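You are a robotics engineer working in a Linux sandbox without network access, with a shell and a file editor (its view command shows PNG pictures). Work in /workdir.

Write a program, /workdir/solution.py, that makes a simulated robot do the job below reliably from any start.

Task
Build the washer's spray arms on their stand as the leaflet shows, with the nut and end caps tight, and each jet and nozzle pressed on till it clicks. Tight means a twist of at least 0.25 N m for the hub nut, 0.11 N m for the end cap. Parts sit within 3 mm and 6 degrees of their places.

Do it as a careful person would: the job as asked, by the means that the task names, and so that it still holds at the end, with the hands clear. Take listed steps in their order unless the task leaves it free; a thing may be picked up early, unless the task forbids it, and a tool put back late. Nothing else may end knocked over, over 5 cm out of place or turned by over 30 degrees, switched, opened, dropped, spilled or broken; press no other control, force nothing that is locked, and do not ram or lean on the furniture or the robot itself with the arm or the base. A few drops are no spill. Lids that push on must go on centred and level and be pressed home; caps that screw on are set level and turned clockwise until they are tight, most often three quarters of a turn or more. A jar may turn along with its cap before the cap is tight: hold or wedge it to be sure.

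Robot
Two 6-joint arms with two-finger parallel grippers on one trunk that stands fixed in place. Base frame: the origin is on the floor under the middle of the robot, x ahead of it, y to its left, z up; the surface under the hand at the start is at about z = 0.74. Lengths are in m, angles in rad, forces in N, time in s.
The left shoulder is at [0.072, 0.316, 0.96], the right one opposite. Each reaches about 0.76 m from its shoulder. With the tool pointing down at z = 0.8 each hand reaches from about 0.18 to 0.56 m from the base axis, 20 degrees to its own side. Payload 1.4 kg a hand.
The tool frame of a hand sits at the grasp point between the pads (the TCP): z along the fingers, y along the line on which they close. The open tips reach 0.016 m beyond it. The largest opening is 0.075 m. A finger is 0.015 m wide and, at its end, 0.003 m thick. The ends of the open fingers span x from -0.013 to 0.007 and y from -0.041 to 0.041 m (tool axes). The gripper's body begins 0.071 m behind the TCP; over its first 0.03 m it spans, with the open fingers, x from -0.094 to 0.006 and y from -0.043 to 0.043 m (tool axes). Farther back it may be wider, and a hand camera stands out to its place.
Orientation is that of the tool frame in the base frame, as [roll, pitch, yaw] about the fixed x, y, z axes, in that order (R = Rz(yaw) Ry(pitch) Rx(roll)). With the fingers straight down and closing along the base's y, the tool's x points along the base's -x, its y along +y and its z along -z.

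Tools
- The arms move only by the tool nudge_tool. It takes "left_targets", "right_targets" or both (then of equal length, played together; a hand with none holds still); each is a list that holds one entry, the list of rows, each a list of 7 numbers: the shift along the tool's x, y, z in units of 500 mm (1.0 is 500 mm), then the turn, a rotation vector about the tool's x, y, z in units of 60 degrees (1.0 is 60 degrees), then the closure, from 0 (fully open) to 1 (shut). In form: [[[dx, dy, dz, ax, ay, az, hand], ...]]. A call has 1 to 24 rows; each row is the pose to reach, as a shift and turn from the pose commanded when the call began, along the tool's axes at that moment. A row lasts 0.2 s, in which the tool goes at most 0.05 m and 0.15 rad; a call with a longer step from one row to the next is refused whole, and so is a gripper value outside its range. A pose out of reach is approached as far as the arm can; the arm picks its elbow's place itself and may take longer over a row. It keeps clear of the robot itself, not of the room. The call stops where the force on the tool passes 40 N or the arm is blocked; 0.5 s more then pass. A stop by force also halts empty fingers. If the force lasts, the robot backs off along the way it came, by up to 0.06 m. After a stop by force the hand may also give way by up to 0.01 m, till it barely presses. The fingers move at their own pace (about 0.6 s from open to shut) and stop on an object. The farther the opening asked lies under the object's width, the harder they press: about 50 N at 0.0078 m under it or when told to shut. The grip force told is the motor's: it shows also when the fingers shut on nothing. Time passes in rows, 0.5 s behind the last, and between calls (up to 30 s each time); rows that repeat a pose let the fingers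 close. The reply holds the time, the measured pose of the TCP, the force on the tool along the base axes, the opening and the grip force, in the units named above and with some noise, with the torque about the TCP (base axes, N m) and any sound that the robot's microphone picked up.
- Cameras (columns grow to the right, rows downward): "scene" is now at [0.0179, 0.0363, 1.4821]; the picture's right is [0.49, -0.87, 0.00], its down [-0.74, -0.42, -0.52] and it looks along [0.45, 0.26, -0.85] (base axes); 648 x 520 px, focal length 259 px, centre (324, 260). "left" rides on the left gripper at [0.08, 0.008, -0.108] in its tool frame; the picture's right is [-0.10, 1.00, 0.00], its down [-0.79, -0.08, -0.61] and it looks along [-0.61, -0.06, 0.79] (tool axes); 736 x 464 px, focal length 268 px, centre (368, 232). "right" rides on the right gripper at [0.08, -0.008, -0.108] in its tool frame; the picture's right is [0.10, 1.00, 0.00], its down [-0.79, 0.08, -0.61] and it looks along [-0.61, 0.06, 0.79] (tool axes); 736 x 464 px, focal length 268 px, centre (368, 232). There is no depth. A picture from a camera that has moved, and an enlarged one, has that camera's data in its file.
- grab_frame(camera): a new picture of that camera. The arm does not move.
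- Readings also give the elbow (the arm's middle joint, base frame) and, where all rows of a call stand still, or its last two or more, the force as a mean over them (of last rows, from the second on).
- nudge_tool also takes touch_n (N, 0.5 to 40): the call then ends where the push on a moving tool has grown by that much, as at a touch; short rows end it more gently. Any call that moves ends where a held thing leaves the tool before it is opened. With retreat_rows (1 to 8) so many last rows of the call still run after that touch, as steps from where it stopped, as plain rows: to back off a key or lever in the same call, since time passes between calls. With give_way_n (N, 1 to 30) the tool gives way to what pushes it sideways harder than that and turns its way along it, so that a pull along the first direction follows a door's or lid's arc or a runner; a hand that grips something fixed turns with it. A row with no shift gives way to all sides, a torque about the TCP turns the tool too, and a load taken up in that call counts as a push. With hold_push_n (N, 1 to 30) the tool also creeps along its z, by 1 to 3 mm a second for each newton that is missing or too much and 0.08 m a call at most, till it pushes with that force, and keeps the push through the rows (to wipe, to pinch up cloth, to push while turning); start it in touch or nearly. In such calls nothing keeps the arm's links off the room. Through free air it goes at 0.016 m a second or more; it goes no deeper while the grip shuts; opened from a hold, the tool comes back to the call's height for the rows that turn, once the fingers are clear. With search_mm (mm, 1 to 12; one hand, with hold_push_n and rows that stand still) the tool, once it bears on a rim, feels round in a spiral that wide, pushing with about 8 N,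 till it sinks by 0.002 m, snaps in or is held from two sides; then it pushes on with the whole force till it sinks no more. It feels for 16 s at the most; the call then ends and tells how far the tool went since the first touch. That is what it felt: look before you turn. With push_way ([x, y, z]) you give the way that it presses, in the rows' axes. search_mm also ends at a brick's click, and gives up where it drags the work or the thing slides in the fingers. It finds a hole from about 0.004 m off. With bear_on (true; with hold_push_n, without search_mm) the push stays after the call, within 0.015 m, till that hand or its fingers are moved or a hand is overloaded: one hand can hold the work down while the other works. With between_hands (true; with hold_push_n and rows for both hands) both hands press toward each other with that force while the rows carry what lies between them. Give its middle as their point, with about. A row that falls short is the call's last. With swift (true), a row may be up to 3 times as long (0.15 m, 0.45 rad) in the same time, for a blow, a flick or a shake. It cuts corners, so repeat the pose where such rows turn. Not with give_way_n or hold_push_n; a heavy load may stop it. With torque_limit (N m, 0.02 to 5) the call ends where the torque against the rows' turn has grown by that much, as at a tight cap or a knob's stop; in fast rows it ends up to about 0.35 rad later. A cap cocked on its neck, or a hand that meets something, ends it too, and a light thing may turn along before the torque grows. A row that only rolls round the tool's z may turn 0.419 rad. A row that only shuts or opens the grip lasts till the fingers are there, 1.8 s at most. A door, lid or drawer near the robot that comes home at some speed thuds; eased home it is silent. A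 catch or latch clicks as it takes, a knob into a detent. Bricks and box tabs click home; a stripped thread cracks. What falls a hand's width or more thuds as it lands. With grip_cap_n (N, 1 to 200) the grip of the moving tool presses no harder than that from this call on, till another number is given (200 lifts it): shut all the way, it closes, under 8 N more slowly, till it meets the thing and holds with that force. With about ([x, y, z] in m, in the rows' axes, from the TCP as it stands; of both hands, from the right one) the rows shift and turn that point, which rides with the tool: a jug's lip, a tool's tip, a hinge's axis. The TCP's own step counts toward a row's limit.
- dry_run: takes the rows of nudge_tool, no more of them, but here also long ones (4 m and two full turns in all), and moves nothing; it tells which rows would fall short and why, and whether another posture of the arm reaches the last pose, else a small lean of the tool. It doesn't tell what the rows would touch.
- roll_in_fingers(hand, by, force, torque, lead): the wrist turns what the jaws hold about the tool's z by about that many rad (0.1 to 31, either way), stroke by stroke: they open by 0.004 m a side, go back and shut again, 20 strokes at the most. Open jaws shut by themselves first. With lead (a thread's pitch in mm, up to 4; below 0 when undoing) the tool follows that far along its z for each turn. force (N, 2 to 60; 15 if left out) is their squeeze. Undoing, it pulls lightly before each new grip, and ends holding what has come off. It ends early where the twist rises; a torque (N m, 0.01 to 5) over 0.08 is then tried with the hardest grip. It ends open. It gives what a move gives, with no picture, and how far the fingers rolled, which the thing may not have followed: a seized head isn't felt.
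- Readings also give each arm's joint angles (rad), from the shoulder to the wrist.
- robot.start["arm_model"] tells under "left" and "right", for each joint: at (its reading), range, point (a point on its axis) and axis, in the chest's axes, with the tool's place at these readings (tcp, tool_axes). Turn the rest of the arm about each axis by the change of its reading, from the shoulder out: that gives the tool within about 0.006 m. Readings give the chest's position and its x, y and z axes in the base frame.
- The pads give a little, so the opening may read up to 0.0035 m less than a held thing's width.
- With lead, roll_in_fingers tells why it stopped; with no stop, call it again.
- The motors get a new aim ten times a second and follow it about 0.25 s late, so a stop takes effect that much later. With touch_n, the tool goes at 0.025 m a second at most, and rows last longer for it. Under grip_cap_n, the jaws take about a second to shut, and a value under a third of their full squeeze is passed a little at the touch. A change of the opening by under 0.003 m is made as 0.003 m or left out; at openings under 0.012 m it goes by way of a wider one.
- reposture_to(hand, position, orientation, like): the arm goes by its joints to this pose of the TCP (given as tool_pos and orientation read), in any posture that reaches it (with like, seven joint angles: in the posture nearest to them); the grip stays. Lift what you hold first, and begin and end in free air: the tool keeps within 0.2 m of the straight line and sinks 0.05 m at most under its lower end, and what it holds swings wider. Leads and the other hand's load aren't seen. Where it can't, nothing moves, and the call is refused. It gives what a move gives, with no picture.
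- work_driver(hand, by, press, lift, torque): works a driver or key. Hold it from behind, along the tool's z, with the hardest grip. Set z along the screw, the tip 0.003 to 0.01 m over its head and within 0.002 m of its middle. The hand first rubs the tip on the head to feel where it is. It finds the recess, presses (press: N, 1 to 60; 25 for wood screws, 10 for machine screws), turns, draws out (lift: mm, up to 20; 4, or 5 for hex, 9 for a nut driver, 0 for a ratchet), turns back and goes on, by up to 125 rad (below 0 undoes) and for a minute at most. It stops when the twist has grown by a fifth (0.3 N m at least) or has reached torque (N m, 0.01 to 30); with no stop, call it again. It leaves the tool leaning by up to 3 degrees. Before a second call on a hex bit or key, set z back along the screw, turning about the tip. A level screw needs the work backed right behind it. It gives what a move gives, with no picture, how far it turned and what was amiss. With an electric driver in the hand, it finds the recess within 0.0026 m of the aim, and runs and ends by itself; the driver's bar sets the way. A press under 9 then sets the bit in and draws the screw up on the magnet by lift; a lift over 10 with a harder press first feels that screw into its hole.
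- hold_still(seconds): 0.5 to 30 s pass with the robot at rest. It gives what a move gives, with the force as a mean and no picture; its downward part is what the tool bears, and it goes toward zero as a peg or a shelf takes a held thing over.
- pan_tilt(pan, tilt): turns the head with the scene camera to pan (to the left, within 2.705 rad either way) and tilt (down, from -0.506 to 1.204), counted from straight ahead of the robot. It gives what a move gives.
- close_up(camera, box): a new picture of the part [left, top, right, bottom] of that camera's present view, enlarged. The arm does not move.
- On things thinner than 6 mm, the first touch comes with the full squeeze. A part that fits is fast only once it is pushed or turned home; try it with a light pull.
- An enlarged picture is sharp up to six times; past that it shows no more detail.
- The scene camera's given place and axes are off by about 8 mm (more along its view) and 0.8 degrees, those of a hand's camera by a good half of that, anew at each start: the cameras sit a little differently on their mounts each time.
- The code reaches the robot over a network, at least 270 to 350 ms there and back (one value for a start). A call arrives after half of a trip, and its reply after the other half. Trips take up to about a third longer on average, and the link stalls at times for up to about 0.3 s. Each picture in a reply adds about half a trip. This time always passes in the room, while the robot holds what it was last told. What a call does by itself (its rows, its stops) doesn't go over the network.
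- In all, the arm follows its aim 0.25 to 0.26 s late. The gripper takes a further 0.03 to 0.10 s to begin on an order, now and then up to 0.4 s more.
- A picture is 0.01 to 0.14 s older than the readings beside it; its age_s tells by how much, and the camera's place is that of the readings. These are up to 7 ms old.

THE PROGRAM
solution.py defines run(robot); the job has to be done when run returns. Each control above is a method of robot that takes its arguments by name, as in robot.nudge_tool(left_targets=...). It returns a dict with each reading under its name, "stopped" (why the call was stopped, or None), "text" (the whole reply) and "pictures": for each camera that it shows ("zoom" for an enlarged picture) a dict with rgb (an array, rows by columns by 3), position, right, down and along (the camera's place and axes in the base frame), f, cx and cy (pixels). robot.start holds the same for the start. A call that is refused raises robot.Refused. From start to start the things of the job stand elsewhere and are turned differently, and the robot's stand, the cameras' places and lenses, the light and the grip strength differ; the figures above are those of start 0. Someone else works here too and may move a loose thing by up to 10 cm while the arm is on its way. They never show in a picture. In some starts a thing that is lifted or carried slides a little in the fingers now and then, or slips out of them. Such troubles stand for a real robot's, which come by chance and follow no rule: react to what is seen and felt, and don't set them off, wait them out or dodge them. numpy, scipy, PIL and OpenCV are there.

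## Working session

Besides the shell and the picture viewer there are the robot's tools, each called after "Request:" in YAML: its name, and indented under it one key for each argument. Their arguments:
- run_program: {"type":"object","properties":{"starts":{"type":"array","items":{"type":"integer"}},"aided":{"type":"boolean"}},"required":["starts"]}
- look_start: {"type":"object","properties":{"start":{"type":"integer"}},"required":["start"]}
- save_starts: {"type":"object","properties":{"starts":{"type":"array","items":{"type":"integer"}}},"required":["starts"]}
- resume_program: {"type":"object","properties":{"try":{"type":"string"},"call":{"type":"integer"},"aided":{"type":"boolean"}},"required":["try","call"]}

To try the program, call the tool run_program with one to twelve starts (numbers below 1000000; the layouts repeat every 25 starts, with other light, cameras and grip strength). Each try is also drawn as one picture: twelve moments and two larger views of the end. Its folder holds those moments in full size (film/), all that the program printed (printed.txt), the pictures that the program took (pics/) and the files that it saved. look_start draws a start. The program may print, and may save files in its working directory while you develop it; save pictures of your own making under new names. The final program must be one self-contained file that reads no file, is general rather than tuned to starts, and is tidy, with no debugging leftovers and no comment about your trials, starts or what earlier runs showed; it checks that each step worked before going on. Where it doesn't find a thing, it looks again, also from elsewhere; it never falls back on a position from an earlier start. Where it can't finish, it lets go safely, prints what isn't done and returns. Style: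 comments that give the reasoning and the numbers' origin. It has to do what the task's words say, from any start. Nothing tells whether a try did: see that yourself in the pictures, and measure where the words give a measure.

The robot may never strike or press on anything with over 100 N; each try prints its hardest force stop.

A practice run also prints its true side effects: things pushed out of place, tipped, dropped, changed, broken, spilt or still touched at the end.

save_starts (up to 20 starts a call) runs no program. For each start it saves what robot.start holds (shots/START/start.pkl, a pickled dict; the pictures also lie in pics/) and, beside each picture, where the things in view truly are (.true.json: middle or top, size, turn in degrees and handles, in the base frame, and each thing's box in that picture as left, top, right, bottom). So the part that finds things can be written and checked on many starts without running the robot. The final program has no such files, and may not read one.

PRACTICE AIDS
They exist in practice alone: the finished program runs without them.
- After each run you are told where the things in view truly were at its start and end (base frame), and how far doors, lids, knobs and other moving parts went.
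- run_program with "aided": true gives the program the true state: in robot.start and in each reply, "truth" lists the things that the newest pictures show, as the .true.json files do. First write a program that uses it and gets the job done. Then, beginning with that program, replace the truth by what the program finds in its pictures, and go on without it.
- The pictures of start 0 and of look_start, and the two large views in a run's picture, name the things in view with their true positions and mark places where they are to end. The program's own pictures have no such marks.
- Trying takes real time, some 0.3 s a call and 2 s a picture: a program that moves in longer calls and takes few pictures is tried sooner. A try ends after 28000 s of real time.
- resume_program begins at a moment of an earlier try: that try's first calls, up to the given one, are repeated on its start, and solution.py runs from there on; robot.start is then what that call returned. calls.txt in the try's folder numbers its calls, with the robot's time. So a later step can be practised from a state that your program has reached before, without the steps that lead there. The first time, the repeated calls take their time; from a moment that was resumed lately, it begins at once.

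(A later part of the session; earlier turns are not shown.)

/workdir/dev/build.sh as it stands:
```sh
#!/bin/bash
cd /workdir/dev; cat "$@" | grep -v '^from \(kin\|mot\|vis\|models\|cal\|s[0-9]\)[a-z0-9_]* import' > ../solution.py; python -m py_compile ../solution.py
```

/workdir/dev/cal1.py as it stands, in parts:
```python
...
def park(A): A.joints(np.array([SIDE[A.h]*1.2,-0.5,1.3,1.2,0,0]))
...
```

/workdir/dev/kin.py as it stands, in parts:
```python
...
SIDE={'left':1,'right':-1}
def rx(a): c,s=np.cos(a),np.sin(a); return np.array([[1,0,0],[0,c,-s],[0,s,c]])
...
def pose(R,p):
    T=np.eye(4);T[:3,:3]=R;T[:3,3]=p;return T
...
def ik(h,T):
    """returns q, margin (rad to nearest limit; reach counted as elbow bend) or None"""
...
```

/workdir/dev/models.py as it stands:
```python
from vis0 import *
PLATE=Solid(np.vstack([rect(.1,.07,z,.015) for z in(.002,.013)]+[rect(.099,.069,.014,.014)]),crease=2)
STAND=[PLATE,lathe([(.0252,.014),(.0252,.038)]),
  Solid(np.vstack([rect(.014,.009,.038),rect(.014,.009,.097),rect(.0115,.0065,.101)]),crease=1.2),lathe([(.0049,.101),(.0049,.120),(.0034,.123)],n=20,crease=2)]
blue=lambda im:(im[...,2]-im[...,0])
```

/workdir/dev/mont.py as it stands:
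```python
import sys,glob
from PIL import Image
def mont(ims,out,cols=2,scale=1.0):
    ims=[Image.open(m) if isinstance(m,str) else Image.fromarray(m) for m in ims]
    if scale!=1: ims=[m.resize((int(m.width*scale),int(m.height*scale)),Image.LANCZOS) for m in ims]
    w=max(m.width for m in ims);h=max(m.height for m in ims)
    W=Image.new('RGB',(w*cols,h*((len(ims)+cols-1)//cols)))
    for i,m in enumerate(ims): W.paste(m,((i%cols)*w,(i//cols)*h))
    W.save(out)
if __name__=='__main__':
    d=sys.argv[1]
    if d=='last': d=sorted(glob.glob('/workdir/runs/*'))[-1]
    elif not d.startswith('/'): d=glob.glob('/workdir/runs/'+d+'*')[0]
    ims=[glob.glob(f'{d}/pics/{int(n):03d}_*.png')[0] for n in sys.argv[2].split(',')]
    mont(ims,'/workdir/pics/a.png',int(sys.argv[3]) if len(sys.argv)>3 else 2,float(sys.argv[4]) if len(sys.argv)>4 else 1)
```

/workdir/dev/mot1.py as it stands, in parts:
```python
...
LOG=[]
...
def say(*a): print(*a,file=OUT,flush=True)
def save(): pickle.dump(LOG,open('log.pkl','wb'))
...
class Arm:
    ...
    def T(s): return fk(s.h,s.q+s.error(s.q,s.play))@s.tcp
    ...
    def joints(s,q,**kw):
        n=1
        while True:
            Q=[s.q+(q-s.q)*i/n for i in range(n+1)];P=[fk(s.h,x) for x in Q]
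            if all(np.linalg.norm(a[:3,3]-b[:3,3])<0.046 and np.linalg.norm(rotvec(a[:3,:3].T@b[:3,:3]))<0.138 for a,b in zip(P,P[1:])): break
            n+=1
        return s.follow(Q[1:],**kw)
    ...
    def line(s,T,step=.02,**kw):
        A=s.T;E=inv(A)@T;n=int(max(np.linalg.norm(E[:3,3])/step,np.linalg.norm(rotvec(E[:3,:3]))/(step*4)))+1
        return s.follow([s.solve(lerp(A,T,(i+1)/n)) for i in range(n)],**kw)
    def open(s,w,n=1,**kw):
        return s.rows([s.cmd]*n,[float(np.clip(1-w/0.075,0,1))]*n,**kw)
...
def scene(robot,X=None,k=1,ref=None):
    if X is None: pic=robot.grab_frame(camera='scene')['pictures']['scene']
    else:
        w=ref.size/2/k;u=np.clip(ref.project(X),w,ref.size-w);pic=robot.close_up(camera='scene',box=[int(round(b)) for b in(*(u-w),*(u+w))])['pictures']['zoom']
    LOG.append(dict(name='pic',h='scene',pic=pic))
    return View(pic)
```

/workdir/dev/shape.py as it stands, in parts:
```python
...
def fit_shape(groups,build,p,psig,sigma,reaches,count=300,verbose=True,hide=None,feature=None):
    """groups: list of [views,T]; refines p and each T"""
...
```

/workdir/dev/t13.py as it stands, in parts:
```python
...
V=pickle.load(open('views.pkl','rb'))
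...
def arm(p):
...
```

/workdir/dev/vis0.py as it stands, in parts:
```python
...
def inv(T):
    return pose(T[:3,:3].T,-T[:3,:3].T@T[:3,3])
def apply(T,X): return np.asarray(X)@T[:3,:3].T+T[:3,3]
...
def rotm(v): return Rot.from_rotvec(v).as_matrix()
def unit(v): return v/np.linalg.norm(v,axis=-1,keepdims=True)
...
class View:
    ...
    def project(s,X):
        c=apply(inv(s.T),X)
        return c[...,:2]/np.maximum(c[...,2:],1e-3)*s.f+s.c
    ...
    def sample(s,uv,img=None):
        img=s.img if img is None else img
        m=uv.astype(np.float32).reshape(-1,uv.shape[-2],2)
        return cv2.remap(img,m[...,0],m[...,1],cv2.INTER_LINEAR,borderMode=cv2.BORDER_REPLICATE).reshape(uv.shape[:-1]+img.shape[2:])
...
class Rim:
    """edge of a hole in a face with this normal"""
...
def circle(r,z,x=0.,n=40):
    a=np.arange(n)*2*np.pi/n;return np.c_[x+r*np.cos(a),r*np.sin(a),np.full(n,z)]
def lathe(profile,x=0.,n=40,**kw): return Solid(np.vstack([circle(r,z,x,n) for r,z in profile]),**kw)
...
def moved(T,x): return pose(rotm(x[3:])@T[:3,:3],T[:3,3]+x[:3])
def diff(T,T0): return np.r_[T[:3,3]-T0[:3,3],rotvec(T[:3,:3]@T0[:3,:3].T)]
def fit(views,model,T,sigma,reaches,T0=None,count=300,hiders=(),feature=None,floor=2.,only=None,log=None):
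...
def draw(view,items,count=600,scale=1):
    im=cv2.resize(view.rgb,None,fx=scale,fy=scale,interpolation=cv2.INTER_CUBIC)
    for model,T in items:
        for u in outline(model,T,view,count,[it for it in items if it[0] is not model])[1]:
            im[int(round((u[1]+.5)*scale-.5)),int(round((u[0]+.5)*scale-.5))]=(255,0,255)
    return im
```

View /workdir/pics/w.png

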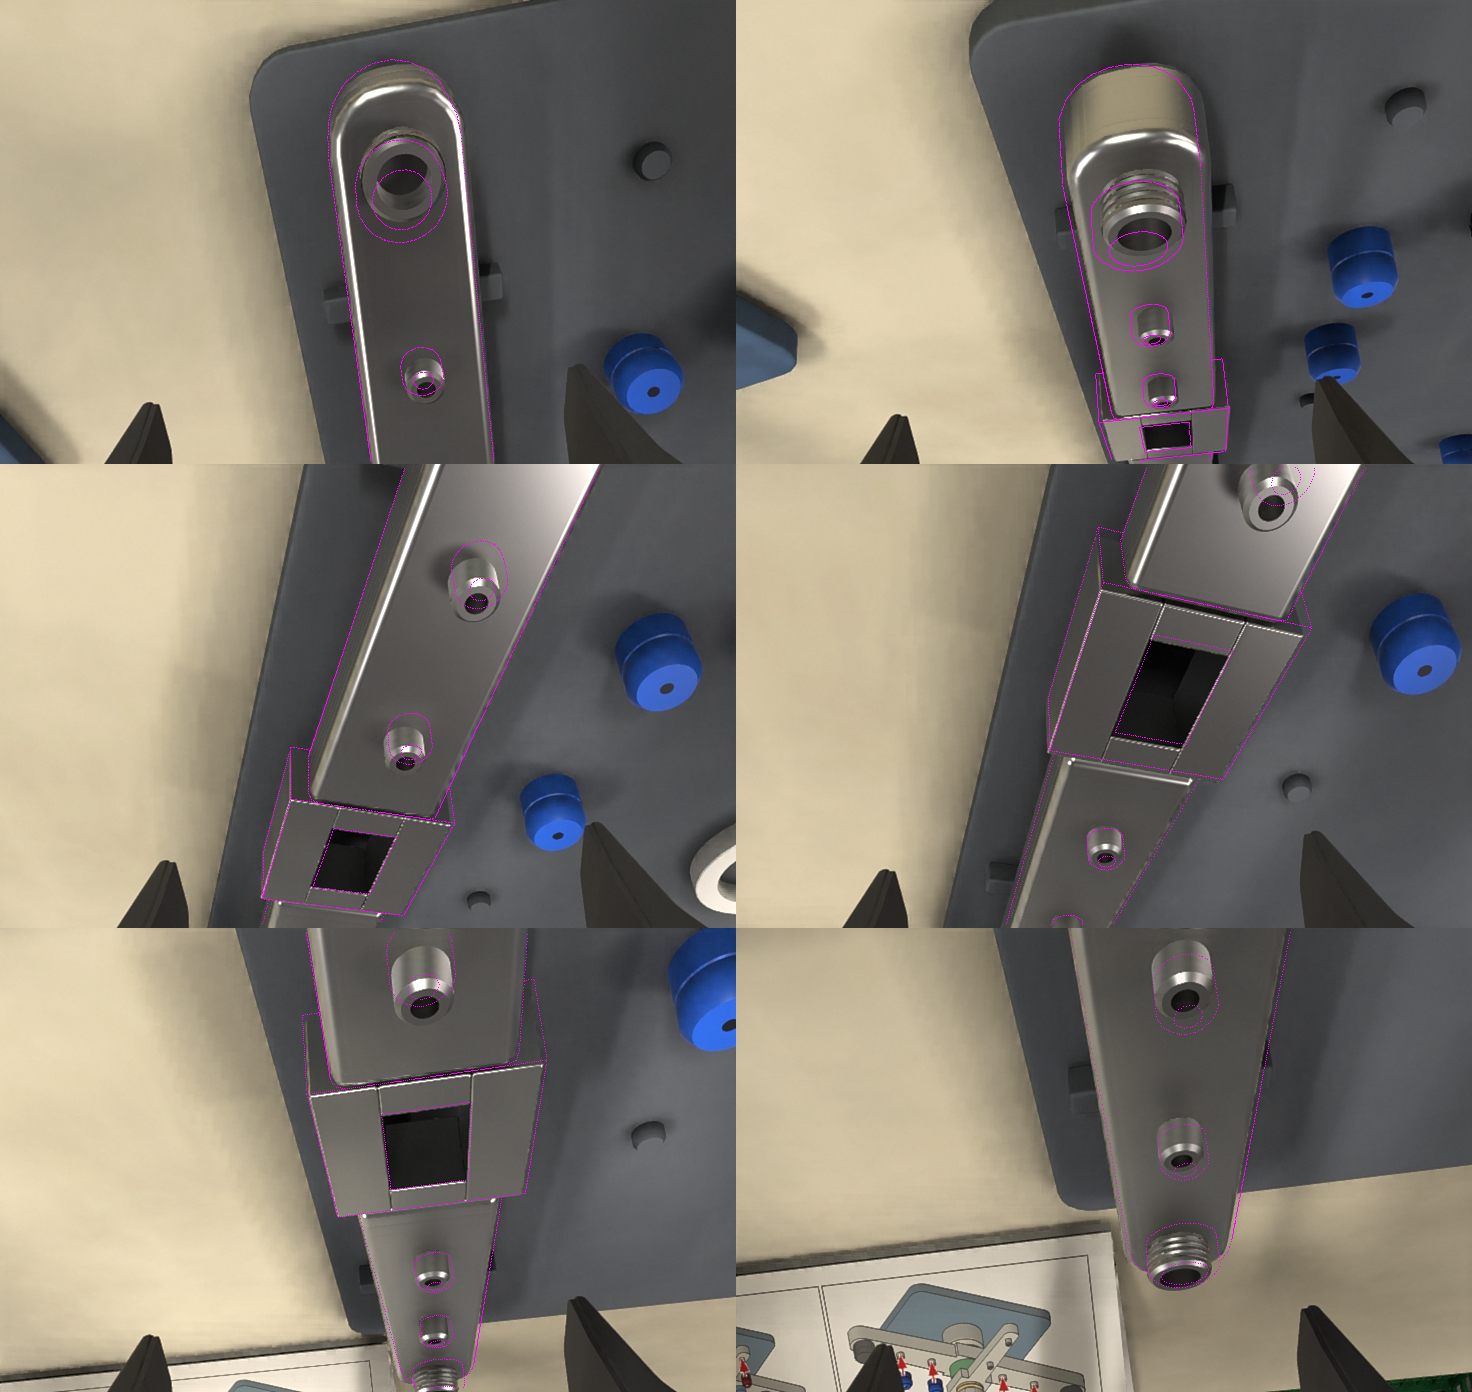

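View /workdir/pics/r.png

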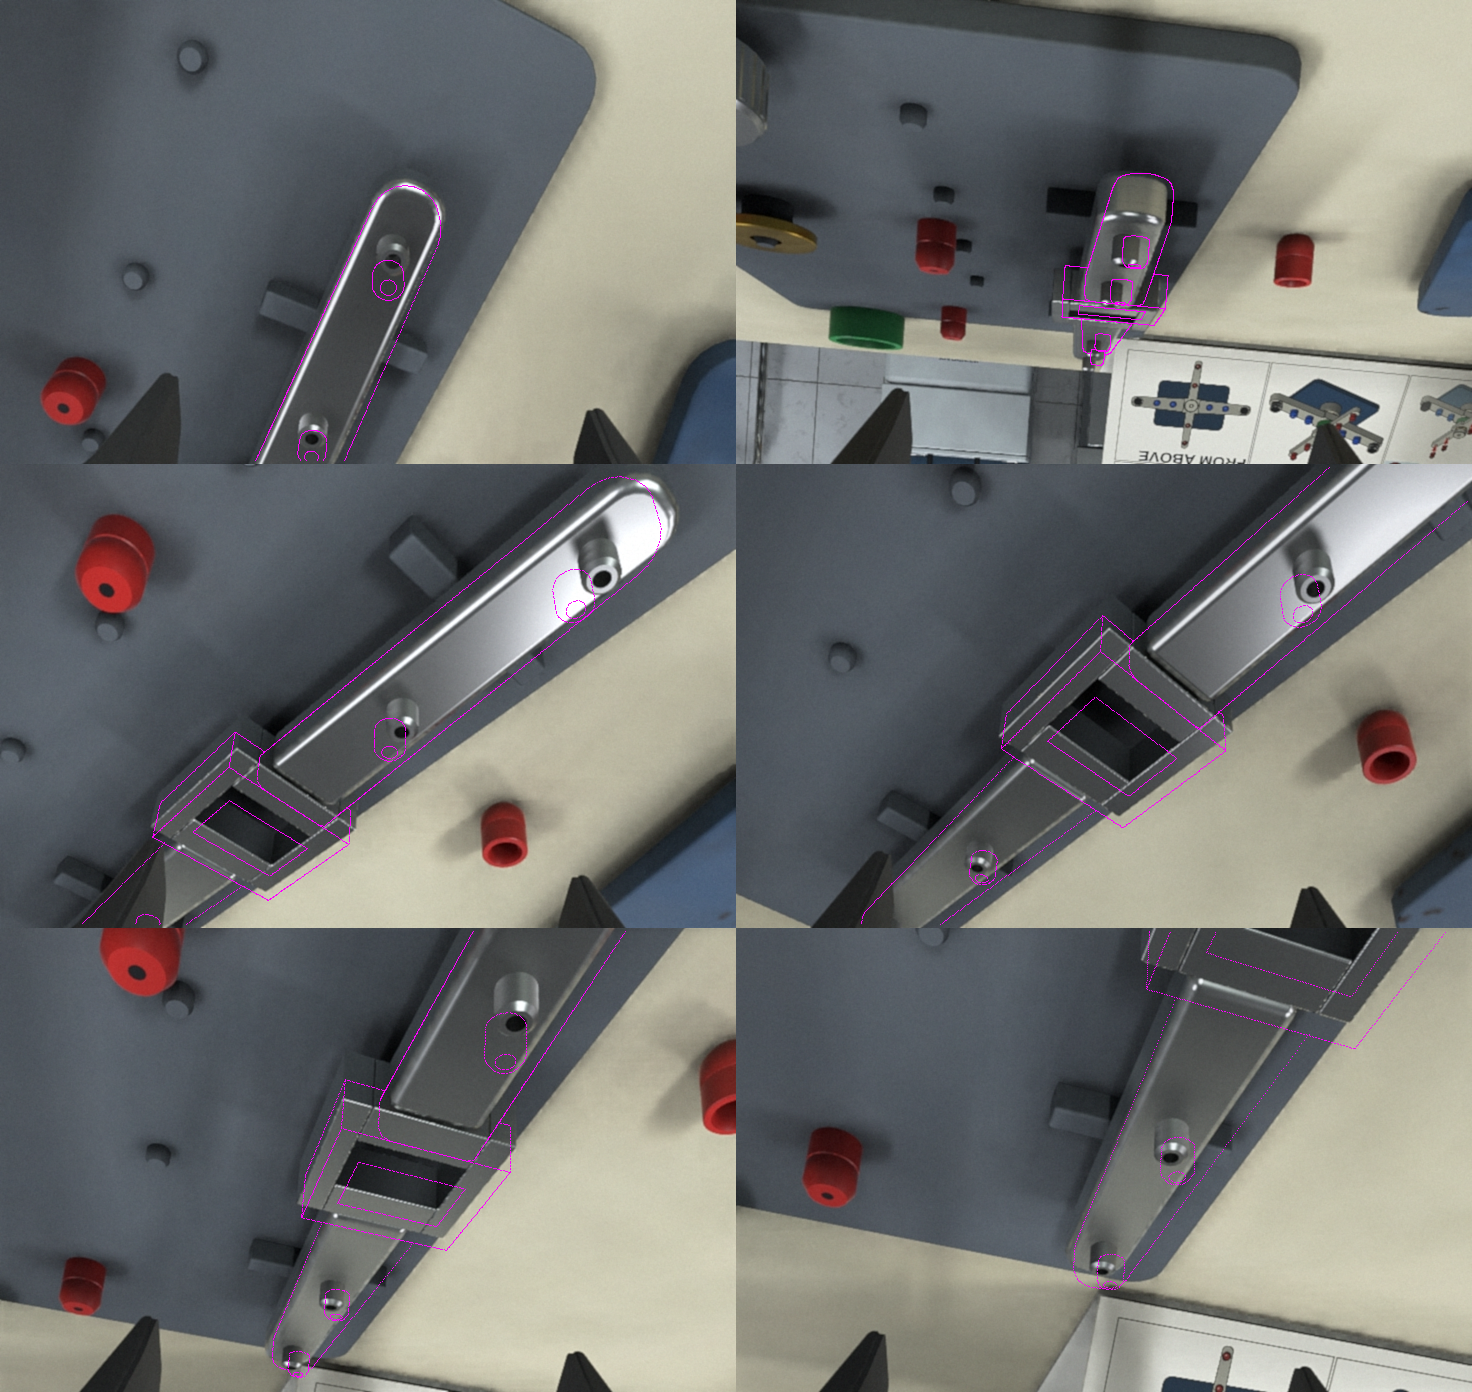

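```bash
cd /workdir/dev; cat > t14.py <<'E'
from t13 import *
key=sys.argv[1]
if key=='w':
    key=('wash arm',0);p=np.array([24,24,20,14.5,9.5,19,170,15,0,19,55,98,5.3,28,4,2.5,150,10,30,6.5])/1e3
else:
    key=('rinse arm',0);p=np.array([20,22,14,9.5,14.5,12,135,9,0,13,64,121,4,22,3,2])/1e3
sig=np.full(len(p),.002);sig[[1,6]]=0
if len(p)>16: sig[18]=0
else: sig[13]=0
t=V[key][0][2];T=pose(np.eye(3),[*t['centre'][:2],.757])
G=[[[View(pic,cT)],T.copy(),T.copy()] for pic,cT,_ in V[key]]
for g in G: g[1]=fit(g[0],arm(p),T,[.003]*3+[.01]*3,[.006,.004,.003,.002])[0]
p=fit_shape(G,arm,p,sig,[.003]*3+[.01]*3,[.003,.003,.002,.002,.0015,.001,.001,.0008],count=800)
for g in G: print((diff(g[1],T)*[1e3,1e3,1e3,57,57,57]).round(1))
mont([draw(g[0][0],[(arm(p),g[1])],3000) for g in G[::2]],'../pics/%s.png'%key[0][0],2)
E
python t14.py w > w.txt & python t14.py r; wait; cat w.txt
```

```text
[ 20.21  22.    13.87   9.53  14.64  12.07 135.     9.12  -0.25  13.15  64.06 121.06   3.99  22.     2.77   1.93] med 1.546
[ 20.44  22.    13.72   9.53  14.7   12.08 135.     9.18  -0.46  13.27  64.08 121.08   3.99  22.     2.55   1.88] med 1.472
[ 20.56  22.    13.67   9.48  14.73  12.05 135.     9.22  -0.55  13.32  64.05 121.08   3.99  22.     2.46   1.84] med 1.184
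[ 20.63  22.    13.63   9.44  14.73  12.02 135.     9.25  -0.61  13.4   63.98 121.07   3.99  22.     2.32   1.84] med 1.15
[ 20.68  22.    13.6    9.38  14.73  11.99 135.     9.28  -0.66  13.44  63.93 121.07   3.99  22.     2.27   1.84] med 0.913
[ 20.71  22.    13.57   9.36  14.73  11.95 135.     9.28  -0.71  13.46  63.95 121.1    4.    22.     2.22   1.85] med 0.758
[ 20.73  22.    13.55   9.32  14.73  11.92 135.     9.29  -0.75  13.47  63.94 121.11   3.99  22.     2.18   1.85] med 0.684
[ 20.75  22.    13.53   9.32  14.74  11.89 135.     9.3   -0.8   13.46  63.95 121.14   3.99  22.     2.14   1.85] med 0.618
sd [0.08 0.08 0.09 0.07 0.06 0.06 0.15 0.09 0.15 0.14 0.04 0.21 0.08]
[-0.1  1.4  0.8  0.1 -0.  -0.2]
[-1.3 -1.8 -1.3  0.2 -0.4 -0.4]
[ 0.7 -2.4  1.2 -0.   0.1 -0.1]
[ 0.3 -1.7 -0.9 -0.1 -0.  -0.3]
[-1.4 -1.7 -1.9  0.1  0.5 -0.1]
[-1.4 -3.4  1.8  0.1 -0.7 -0.3]
[-0.5 -1.4 -3.3 -0.1  0.3 -0.3]
[-4.7 -3.   0.6  0.   0.1 -0.2]
[-4.1 -1.7 -2.5  0.3 -0.3 -0. ]
[ 1.3 -2.8 -0.5 -0.   0.1 -0.2]
[-3.  -2.3 -3.1 -0.3 -0.1  0.1]
[-2.6 -1.5 -1.5  0.  -0.2  0.2]
[ 23.98  24.    19.77  14.48   9.63  18.89 170.    15.05  -0.29  19.26  54.9   98.07   5.21  27.89   3.88   2.54 150.21   9.84  30.     6.55] med 1.456
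[ 24.    24.    19.69  14.52   9.68  18.82 170.    15.07  -0.48  19.51  54.83  98.08   5.11  27.8    3.89   2.57 150.37   9.74  30.     6.66] med 1.08
[ 24.    24.    19.68  14.48   9.68  18.8  170.    15.09  -0.62  19.63  54.73  98.06   5.05  27.77   3.91   2.56 150.45   9.72  30.     6.73] med 0.757
[ 24.01  24.    19.67  14.5    9.69  18.79 170.    15.09  -0.69  19.7   54.6   98.03   4.99  27.74   3.91   2.56 150.55   9.67  30.     6.8 ] med 0.703
[ 24.02  24.    19.68  14.49   9.67  18.8  170.    15.08  -0.76  19.74  54.53  98.03   4.95  27.71   3.9    2.56 150.58   9.65  30.     6.84] med 0.599
[ 24.01  24.    19.7   14.48   9.67  18.82 170.    15.08  -0.78  19.77  54.45  97.99   4.95  27.69   3.96   2.57 150.6    9.65  30.     6.86] med 0.542
[ 23.99  24.    19.73  14.45   9.66  18.83 170.    15.08  -0.76  19.8   54.36  97.91   4.95  27.67   3.98   2.56 150.54   9.64  30.     6.87] med 0.527
[ 23.99  24.    19.74  14.44   9.66  18.85 170.    15.09  -0.78  19.81  54.34  97.89   4.93  27.68   3.98   2.55 150.53   9.64  30.     6.88] med 0.522
sd [0.07 0.08 0.09 0.06 0.05 0.05 0.1  0.07 0.14 0.13 0.05 0.09 0.13 0.07 0.13 0.06 0.08]
[ 1.7  1.2 -3.2 -0.  -0.3 -0.2]
[ 1.7 -0.3 -0.1 -0.1 -0.2 -0.3]
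[ 0.2  0.9 -0.6 -0.2  0.1 -0.1]
[ 0.7  1.1 -1.7  0.1 -0.  -0. ]
[ 2.9  0.1 -1.9  0.3 -0.3 -0.4]
[ 0.2  2.  -1.5  0.2 -0.  -0.4]
[ 3.2  0.1 -1.6  0.2 -0.2 -0.4]
[ 0.7  1.3 -2.  -0.  -0.1 -0.2]
[ 2.2 -0.3 -0.8  0.1 -0.3 -0.3]
[ 1.9  0.6 -3.6  0.3 -0.2 -0.1]
[-2.7 -0.2  0.2  0.  -0.2 -0.4]
[-2.3  1.  -0.7 -0.  -0.3 -0.3]
```

View /workdir/pics/r.png

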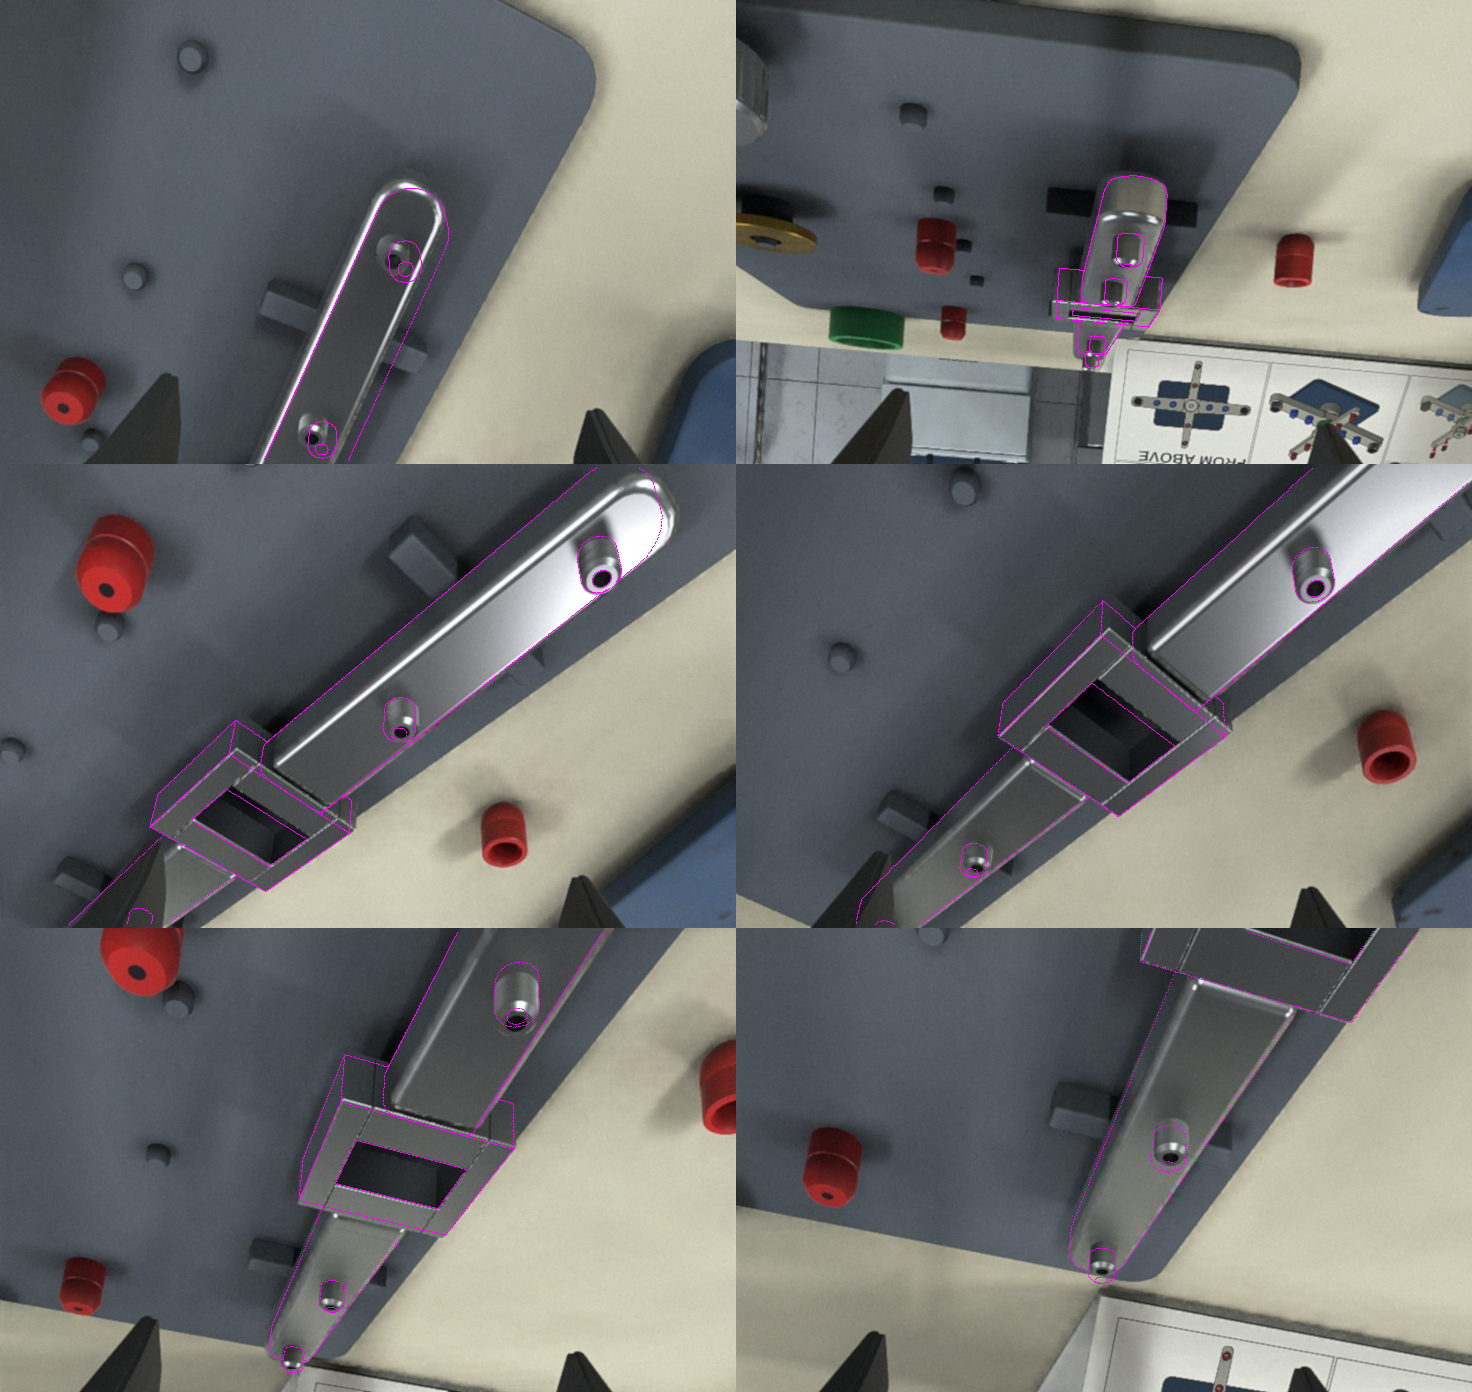

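```bash
cd /workdir/dev; cat > t15.py <<'E'
from t13 import *
UP=[0,0,1];DN=[0,0,-1]
def plug(p):
    r,H,zc,rt,dot,sock=p
    return [lathe([(r,0),(r,zc),(rt,H)],crease=.5),Rim(circle(dot,H,n=16),UP),Rim(circle(sock,0),DN)]
def ring(p):
    r,H,ri=p
    return [lathe([(r,0),(r,H)]),Rim(circle(ri,H),UP)]
def nut(p):
    r,H,zc,rt,ri=p
    return [lathe([(r,0),(r,zc),(rt,H)],crease=.5),Rim(circle(ri,H),UP)]
def cap(p):
    r,H,zc,rt=p
    return [lathe([(r,0),(r,zc),(rt,H)],crease=.5)]
ims=[]
for names,build,p in ((['wash jet'],plug,[9.5,18,14,7,1.6,6.3]),(['rinse nozzle'],plug,[7.5,18,14,5.5,1.6,5]),(['bearing ring'],ring,[26,9,18]),(['arm spacer'],ring,[23,19,18]),(['thrust washer'],ring,[18,4,5.5]),(['hub nut'],nut,[19,20,18,17,5.2]),(['end cap'],cap,[14,19,16,12.5])):
    p=np.array(p)/1e3;G=[]
    for key in V:
        if key[0] not in names: continue
        for pic,cT,t in V[key]:
            T=pose(rx(np.pi) if key[1] else np.eye(3),[*t['centre'][:2],t['foot_top_z'][key[1]>0]]);v=View(pic,cT)
            best=max((fit([v],build(p),moved(T,np.r_[v.T[:3,0]*a+v.T[:3,1]*b,0,0,0]),[.003]*3+[.01]*3,[.003,.002,.001,.0006],T0=T)[:2] for a in(-.003,0,.003) for b in(-.003,0,.003)),key=lambda x:x[1])
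            G.append([[v],best[0],T])
    sig=np.full(len(p),.001);sig[0]=.0003
    p=fit_shape(G,build,p,sig,[.002]*3+[.005]*3,[.001,.001,.0008,.0006,.0006,.0005],count=400,verbose=False)
    print(names,p*1e3,[tuple((diff(g[1],g[2])[:3]*1e3).round(1)) for g in G])
    for g in G[::2]:
        u=g[0][0].project(g[1][:3,3]).astype(int);im=np.pad(draw(g[0][0],[(build(p),g[1])],500),((200,200),(200,200),(0,0)));ims.append(im[u[1]+40:u[1]+360,u[0]+40:u[0]+360])
mont(ims,'../pics/a.png',4)
E
python t15.py | sed 's/np.float64//g'
```

```text
sd [0.04 0.08 0.08 0.04 0.05 0.04]
['wash jet'] [ 9.4115 17.6562 14.4374  7.4205  1.7529  6.5595] [((2.6), (1.5), (0.9)), ((2.5), (0.4), (0.8)), ((1.7), (1.8), (0.1)), ((1.5), (0.4), (1.6)), ((1.3), (-0.1), (1.2)), ((-0.1), (2.5), (-1.1))]
sd [0.03 0.09 0.09 0.04 0.05 0.06]
['rinse nozzle'] [ 7.6623 18.273  14.8844  5.6579  1.7737  5.3884] [((-4.5), (1.0), (-3.0)), ((-4.2), (1.6), (-3.2)), ((-3.4), (-2.3), (0.5)), ((-1.7), (-0.3), (-5.3)), ((-1.8), (-3.2), (0.4)), ((-1.8), (-1.4), (-3.9))]
sd [0.11 0.06 0.09]
['bearing ring'] [25.7478  8.2287 18.0138] [((2.4), (0.2), (0.9)), ((-0.2), (1.4), (-0.7)), ((2.1), (0.0), (0.2))]
sd [0.12 0.17 0.13]
['arm spacer'] [23.0162 18.6582 18.1489] [((-0.7), (-2.2), (-4.3)), ((-2.8), (-2.5), (-1.0)), ((-1.5), (1.5), (-2.9))]
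sd [0.08 0.06 0.05]
['thrust washer'] [18.2107  4.2007  5.7352] [((-4.9), (-0.5), (-2.8)), ((-3.5), (0.9), (-3.9)), ((-2.9), (-2.3), (0.4))]
sd [0.08 0.14 0.13 0.09 0.11]
['hub nut'] [18.8792 19.733  17.863  17.0209  5.146 ] [((-4.7), (1.2), (-1.0)), ((-3.2), (2.0), (-1.9)), ((-0.1), (2.4), (-2.0))]
sd [0.08 0.11 0.23 0.07]
['end cap'] [14.2453 18.5568 15.6598 12.865 ] [((2.2), (1.4), (1.5)), ((1.7), (-0.4), (1.8)), ((0.6), (2.6), (-0.7))]
```

View /workdir/pics/a.png

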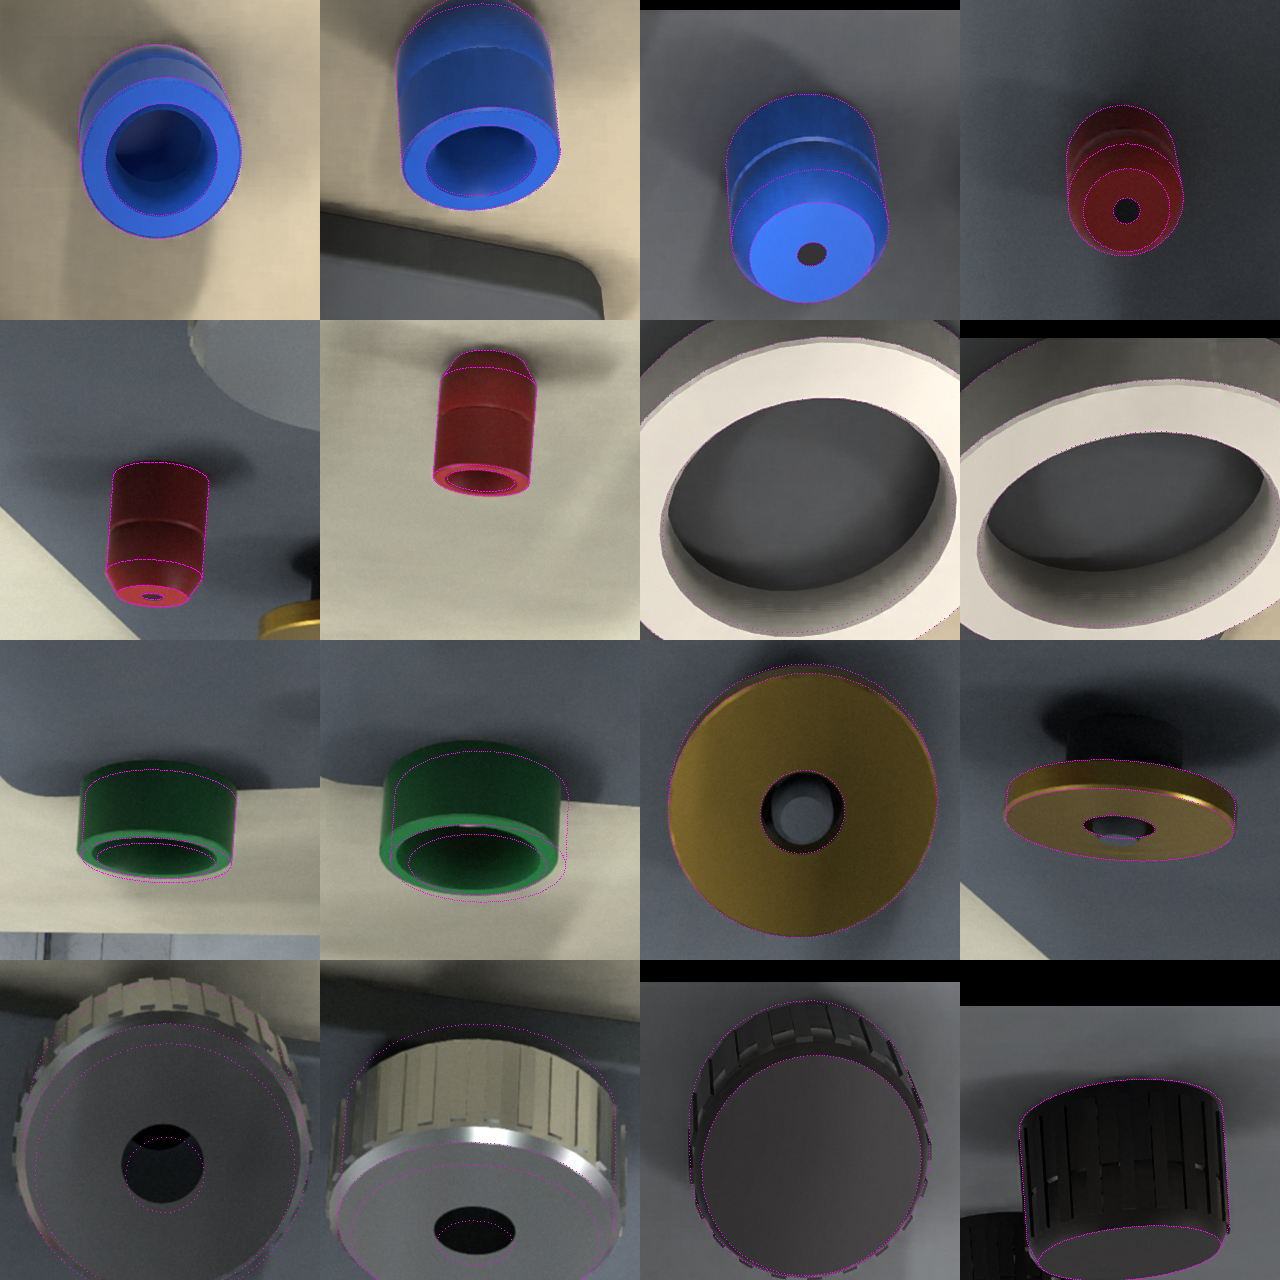

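```bash
cd /workdir/dev
cat > e6.py <<'E'
def run(robot):
    try:
        L,R=[Arm(robot,h) for h in SIDE]
        park(L)
        robot.pan_tilt(pan=-.3,tilt=.8);ref=scene(robot);C=ref.T[:3,3]
        X=np.array([.42,-.1,1.12]);d=unit(X-C)
        for name in('side','front'):
            best=None
            for a in np.arange(0,6.28,.1):
                for s in(1,-1):
                    z=rotm(d*a)@unit(np.cross(d,[0,0,1]))
                    Rm=np.c_[np.cross(s*d,z),s*d,z] if name=='side' else np.c_[-d,np.cross(z,-d),z]
                    q,m=ik('right',pose(Rm,X+z*.06))
                    if q is not None and (best is None or m>best[0]): best=(m,q)
            say(name,best)
            R.joints(best[1])
            for w in(.075,.02):
                R.open(w,4);v=scene(robot,apply(R.T,[0,0,-.07]),3.,ref);LOG[-1].update(T=R.T,width=R.width)
    finally: save()
E
./build.sh kin.py vis0.py models.py mot1.py cal1.py e6.py
```

```text
(no output)
```

Request:
run_program:
  starts: [1]
  aided: true

```text
start 1: the program ran to its end; ended at 25 s after 13 calls; force stops 0; side effects: none; picture: runs/008_start1/film.png
truly, at the start (base frame, m): arm stand middle [0.458, 0.048, 0.802], turned 108.0 degrees; bearing ring middle [0.542, 0.449, 0.752], turned -14.0 degrees; wash arm middle [0.545, 0.29, 0.772], turned 0.0 degrees; arm spacer middle [0.718, -0.311, 0.757], turned 24.0 degrees; rinse arm middle [0.545, -0.17, 0.768], turned 0.0 degrees; thrust washer middle [0.505, -0.3, 0.76], turned -90.0 degrees; hub nut middle [0.38, -0.277, 0.758], turned 39.0 degrees; end cap middle [0.41, 0.42, 0.757], turned -90.0 degrees; end cap middle [0.46, 0.4, 0.757], turned -141.0 degrees; wash jet middle [0.333, 0.431, 0.749], turned 56.0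 degrees; wash jet middle [0.47, 0.355, 0.757], turned -90.0 degrees; wash jet middle [0.674, 0.444, 0.757], turned -60.0 degrees; rinse nozzle middle [0.458, -0.324, 0.757], turned -103.0 degrees; rinse nozzle middle [0.507, -0.097, 0.749], turned 66.0 degrees; rinse nozzle middle [0.51, -0.238, 0.757], turned -84.0 degrees; rinse nozzle middle [0.673, -0.251, 0.757], turned -102.0 degrees
truly, at the end (base frame, m): arm stand middle [0.458, 0.048, 0.802], turned 108.0 degrees; bearing ring middle [0.542, 0.449, 0.752], turned -14.0 degrees; wash arm middle [0.545, 0.29, 0.772], turned 0.0 degrees; arm spacer middle [0.718, -0.311, 0.757], turned 24.0 degrees; rinse arm middle [0.545, -0.17, 0.768], turned 0.0 degrees; thrust washer middle [0.505, -0.3, 0.76], turned -90.0 degrees; hub nut middle [0.38, -0.277, 0.758], turned 39.0 degrees; end cap middle [0.41, 0.42, 0.757], turned -90.0 degrees; end cap middle [0.46, 0.4, 0.757], turned -141.0 degrees; wash jet middle [0.333, 0.431, 0.749], turned 56.0 degrees; wash jet middle [0.47, 0.355, 0.757], turned -90.0 degrees; wash jet middle [0.53, 0.355, 0.757], turned -90.0 degrees; wash jet middle [0.674, 0.444, 0.757], turned -60.0 degrees; rinse nozzle middle [0.458, -0.324, 0.757], turned -103.0 degrees; rinse nozzle middle [0.507, -0.097, 0.749], turned 66.0 degrees; rinse nozzle middle [0.51, -0.238, 0.757], turned -84.0 degrees
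```

```bash
cd /workdir/dev; cat > t16.py <<'E'
from vis0 import *
import pickle
from mont import mont
P=[e for e in pickle.load(open('../runs/008_start1/log.pkl','rb')) if e['name']=='pic' and 'T' in e]
ims=[]
for i,e in enumerate(P):
    v=View(e['pic']);T=e['T'];s=.0004
    a,z=np.meshgrid(np.arange(-.14,.14,s),np.arange(-.24,.04,s))
    X=np.stack([a,0*a,z] if i<2 else [0*a,a,z],-1)
    im=np.clip(255*(v.sample(v.project(apply(T,X)))/255)**.6,0,255).astype(np.uint8).copy()
    for k in range(0,701,50):
        cv2.line(im,(k,0),(k,700),(255,255,0) if k==350 else (0,255,255),1);cv2.line(im,(0,k),(700,k),(255,255,0) if k==600 else (0,255,255),1)
    ims.append(im);print(apply(inv(T),v.T[:3,3]),e['width'])
mont(ims,'../pics/a.png',2)
E
python t16.py
```

```text
[-0.00106325  0.54464158 -0.06308436] 0.0749
[-0.00286668  0.54454255 -0.0607322 ] 0.0198
[ 0.54312408 -0.0048326  -0.06368608] 0.0749
[ 0.54278241 -0.00756583 -0.06200545] 0.0205
```

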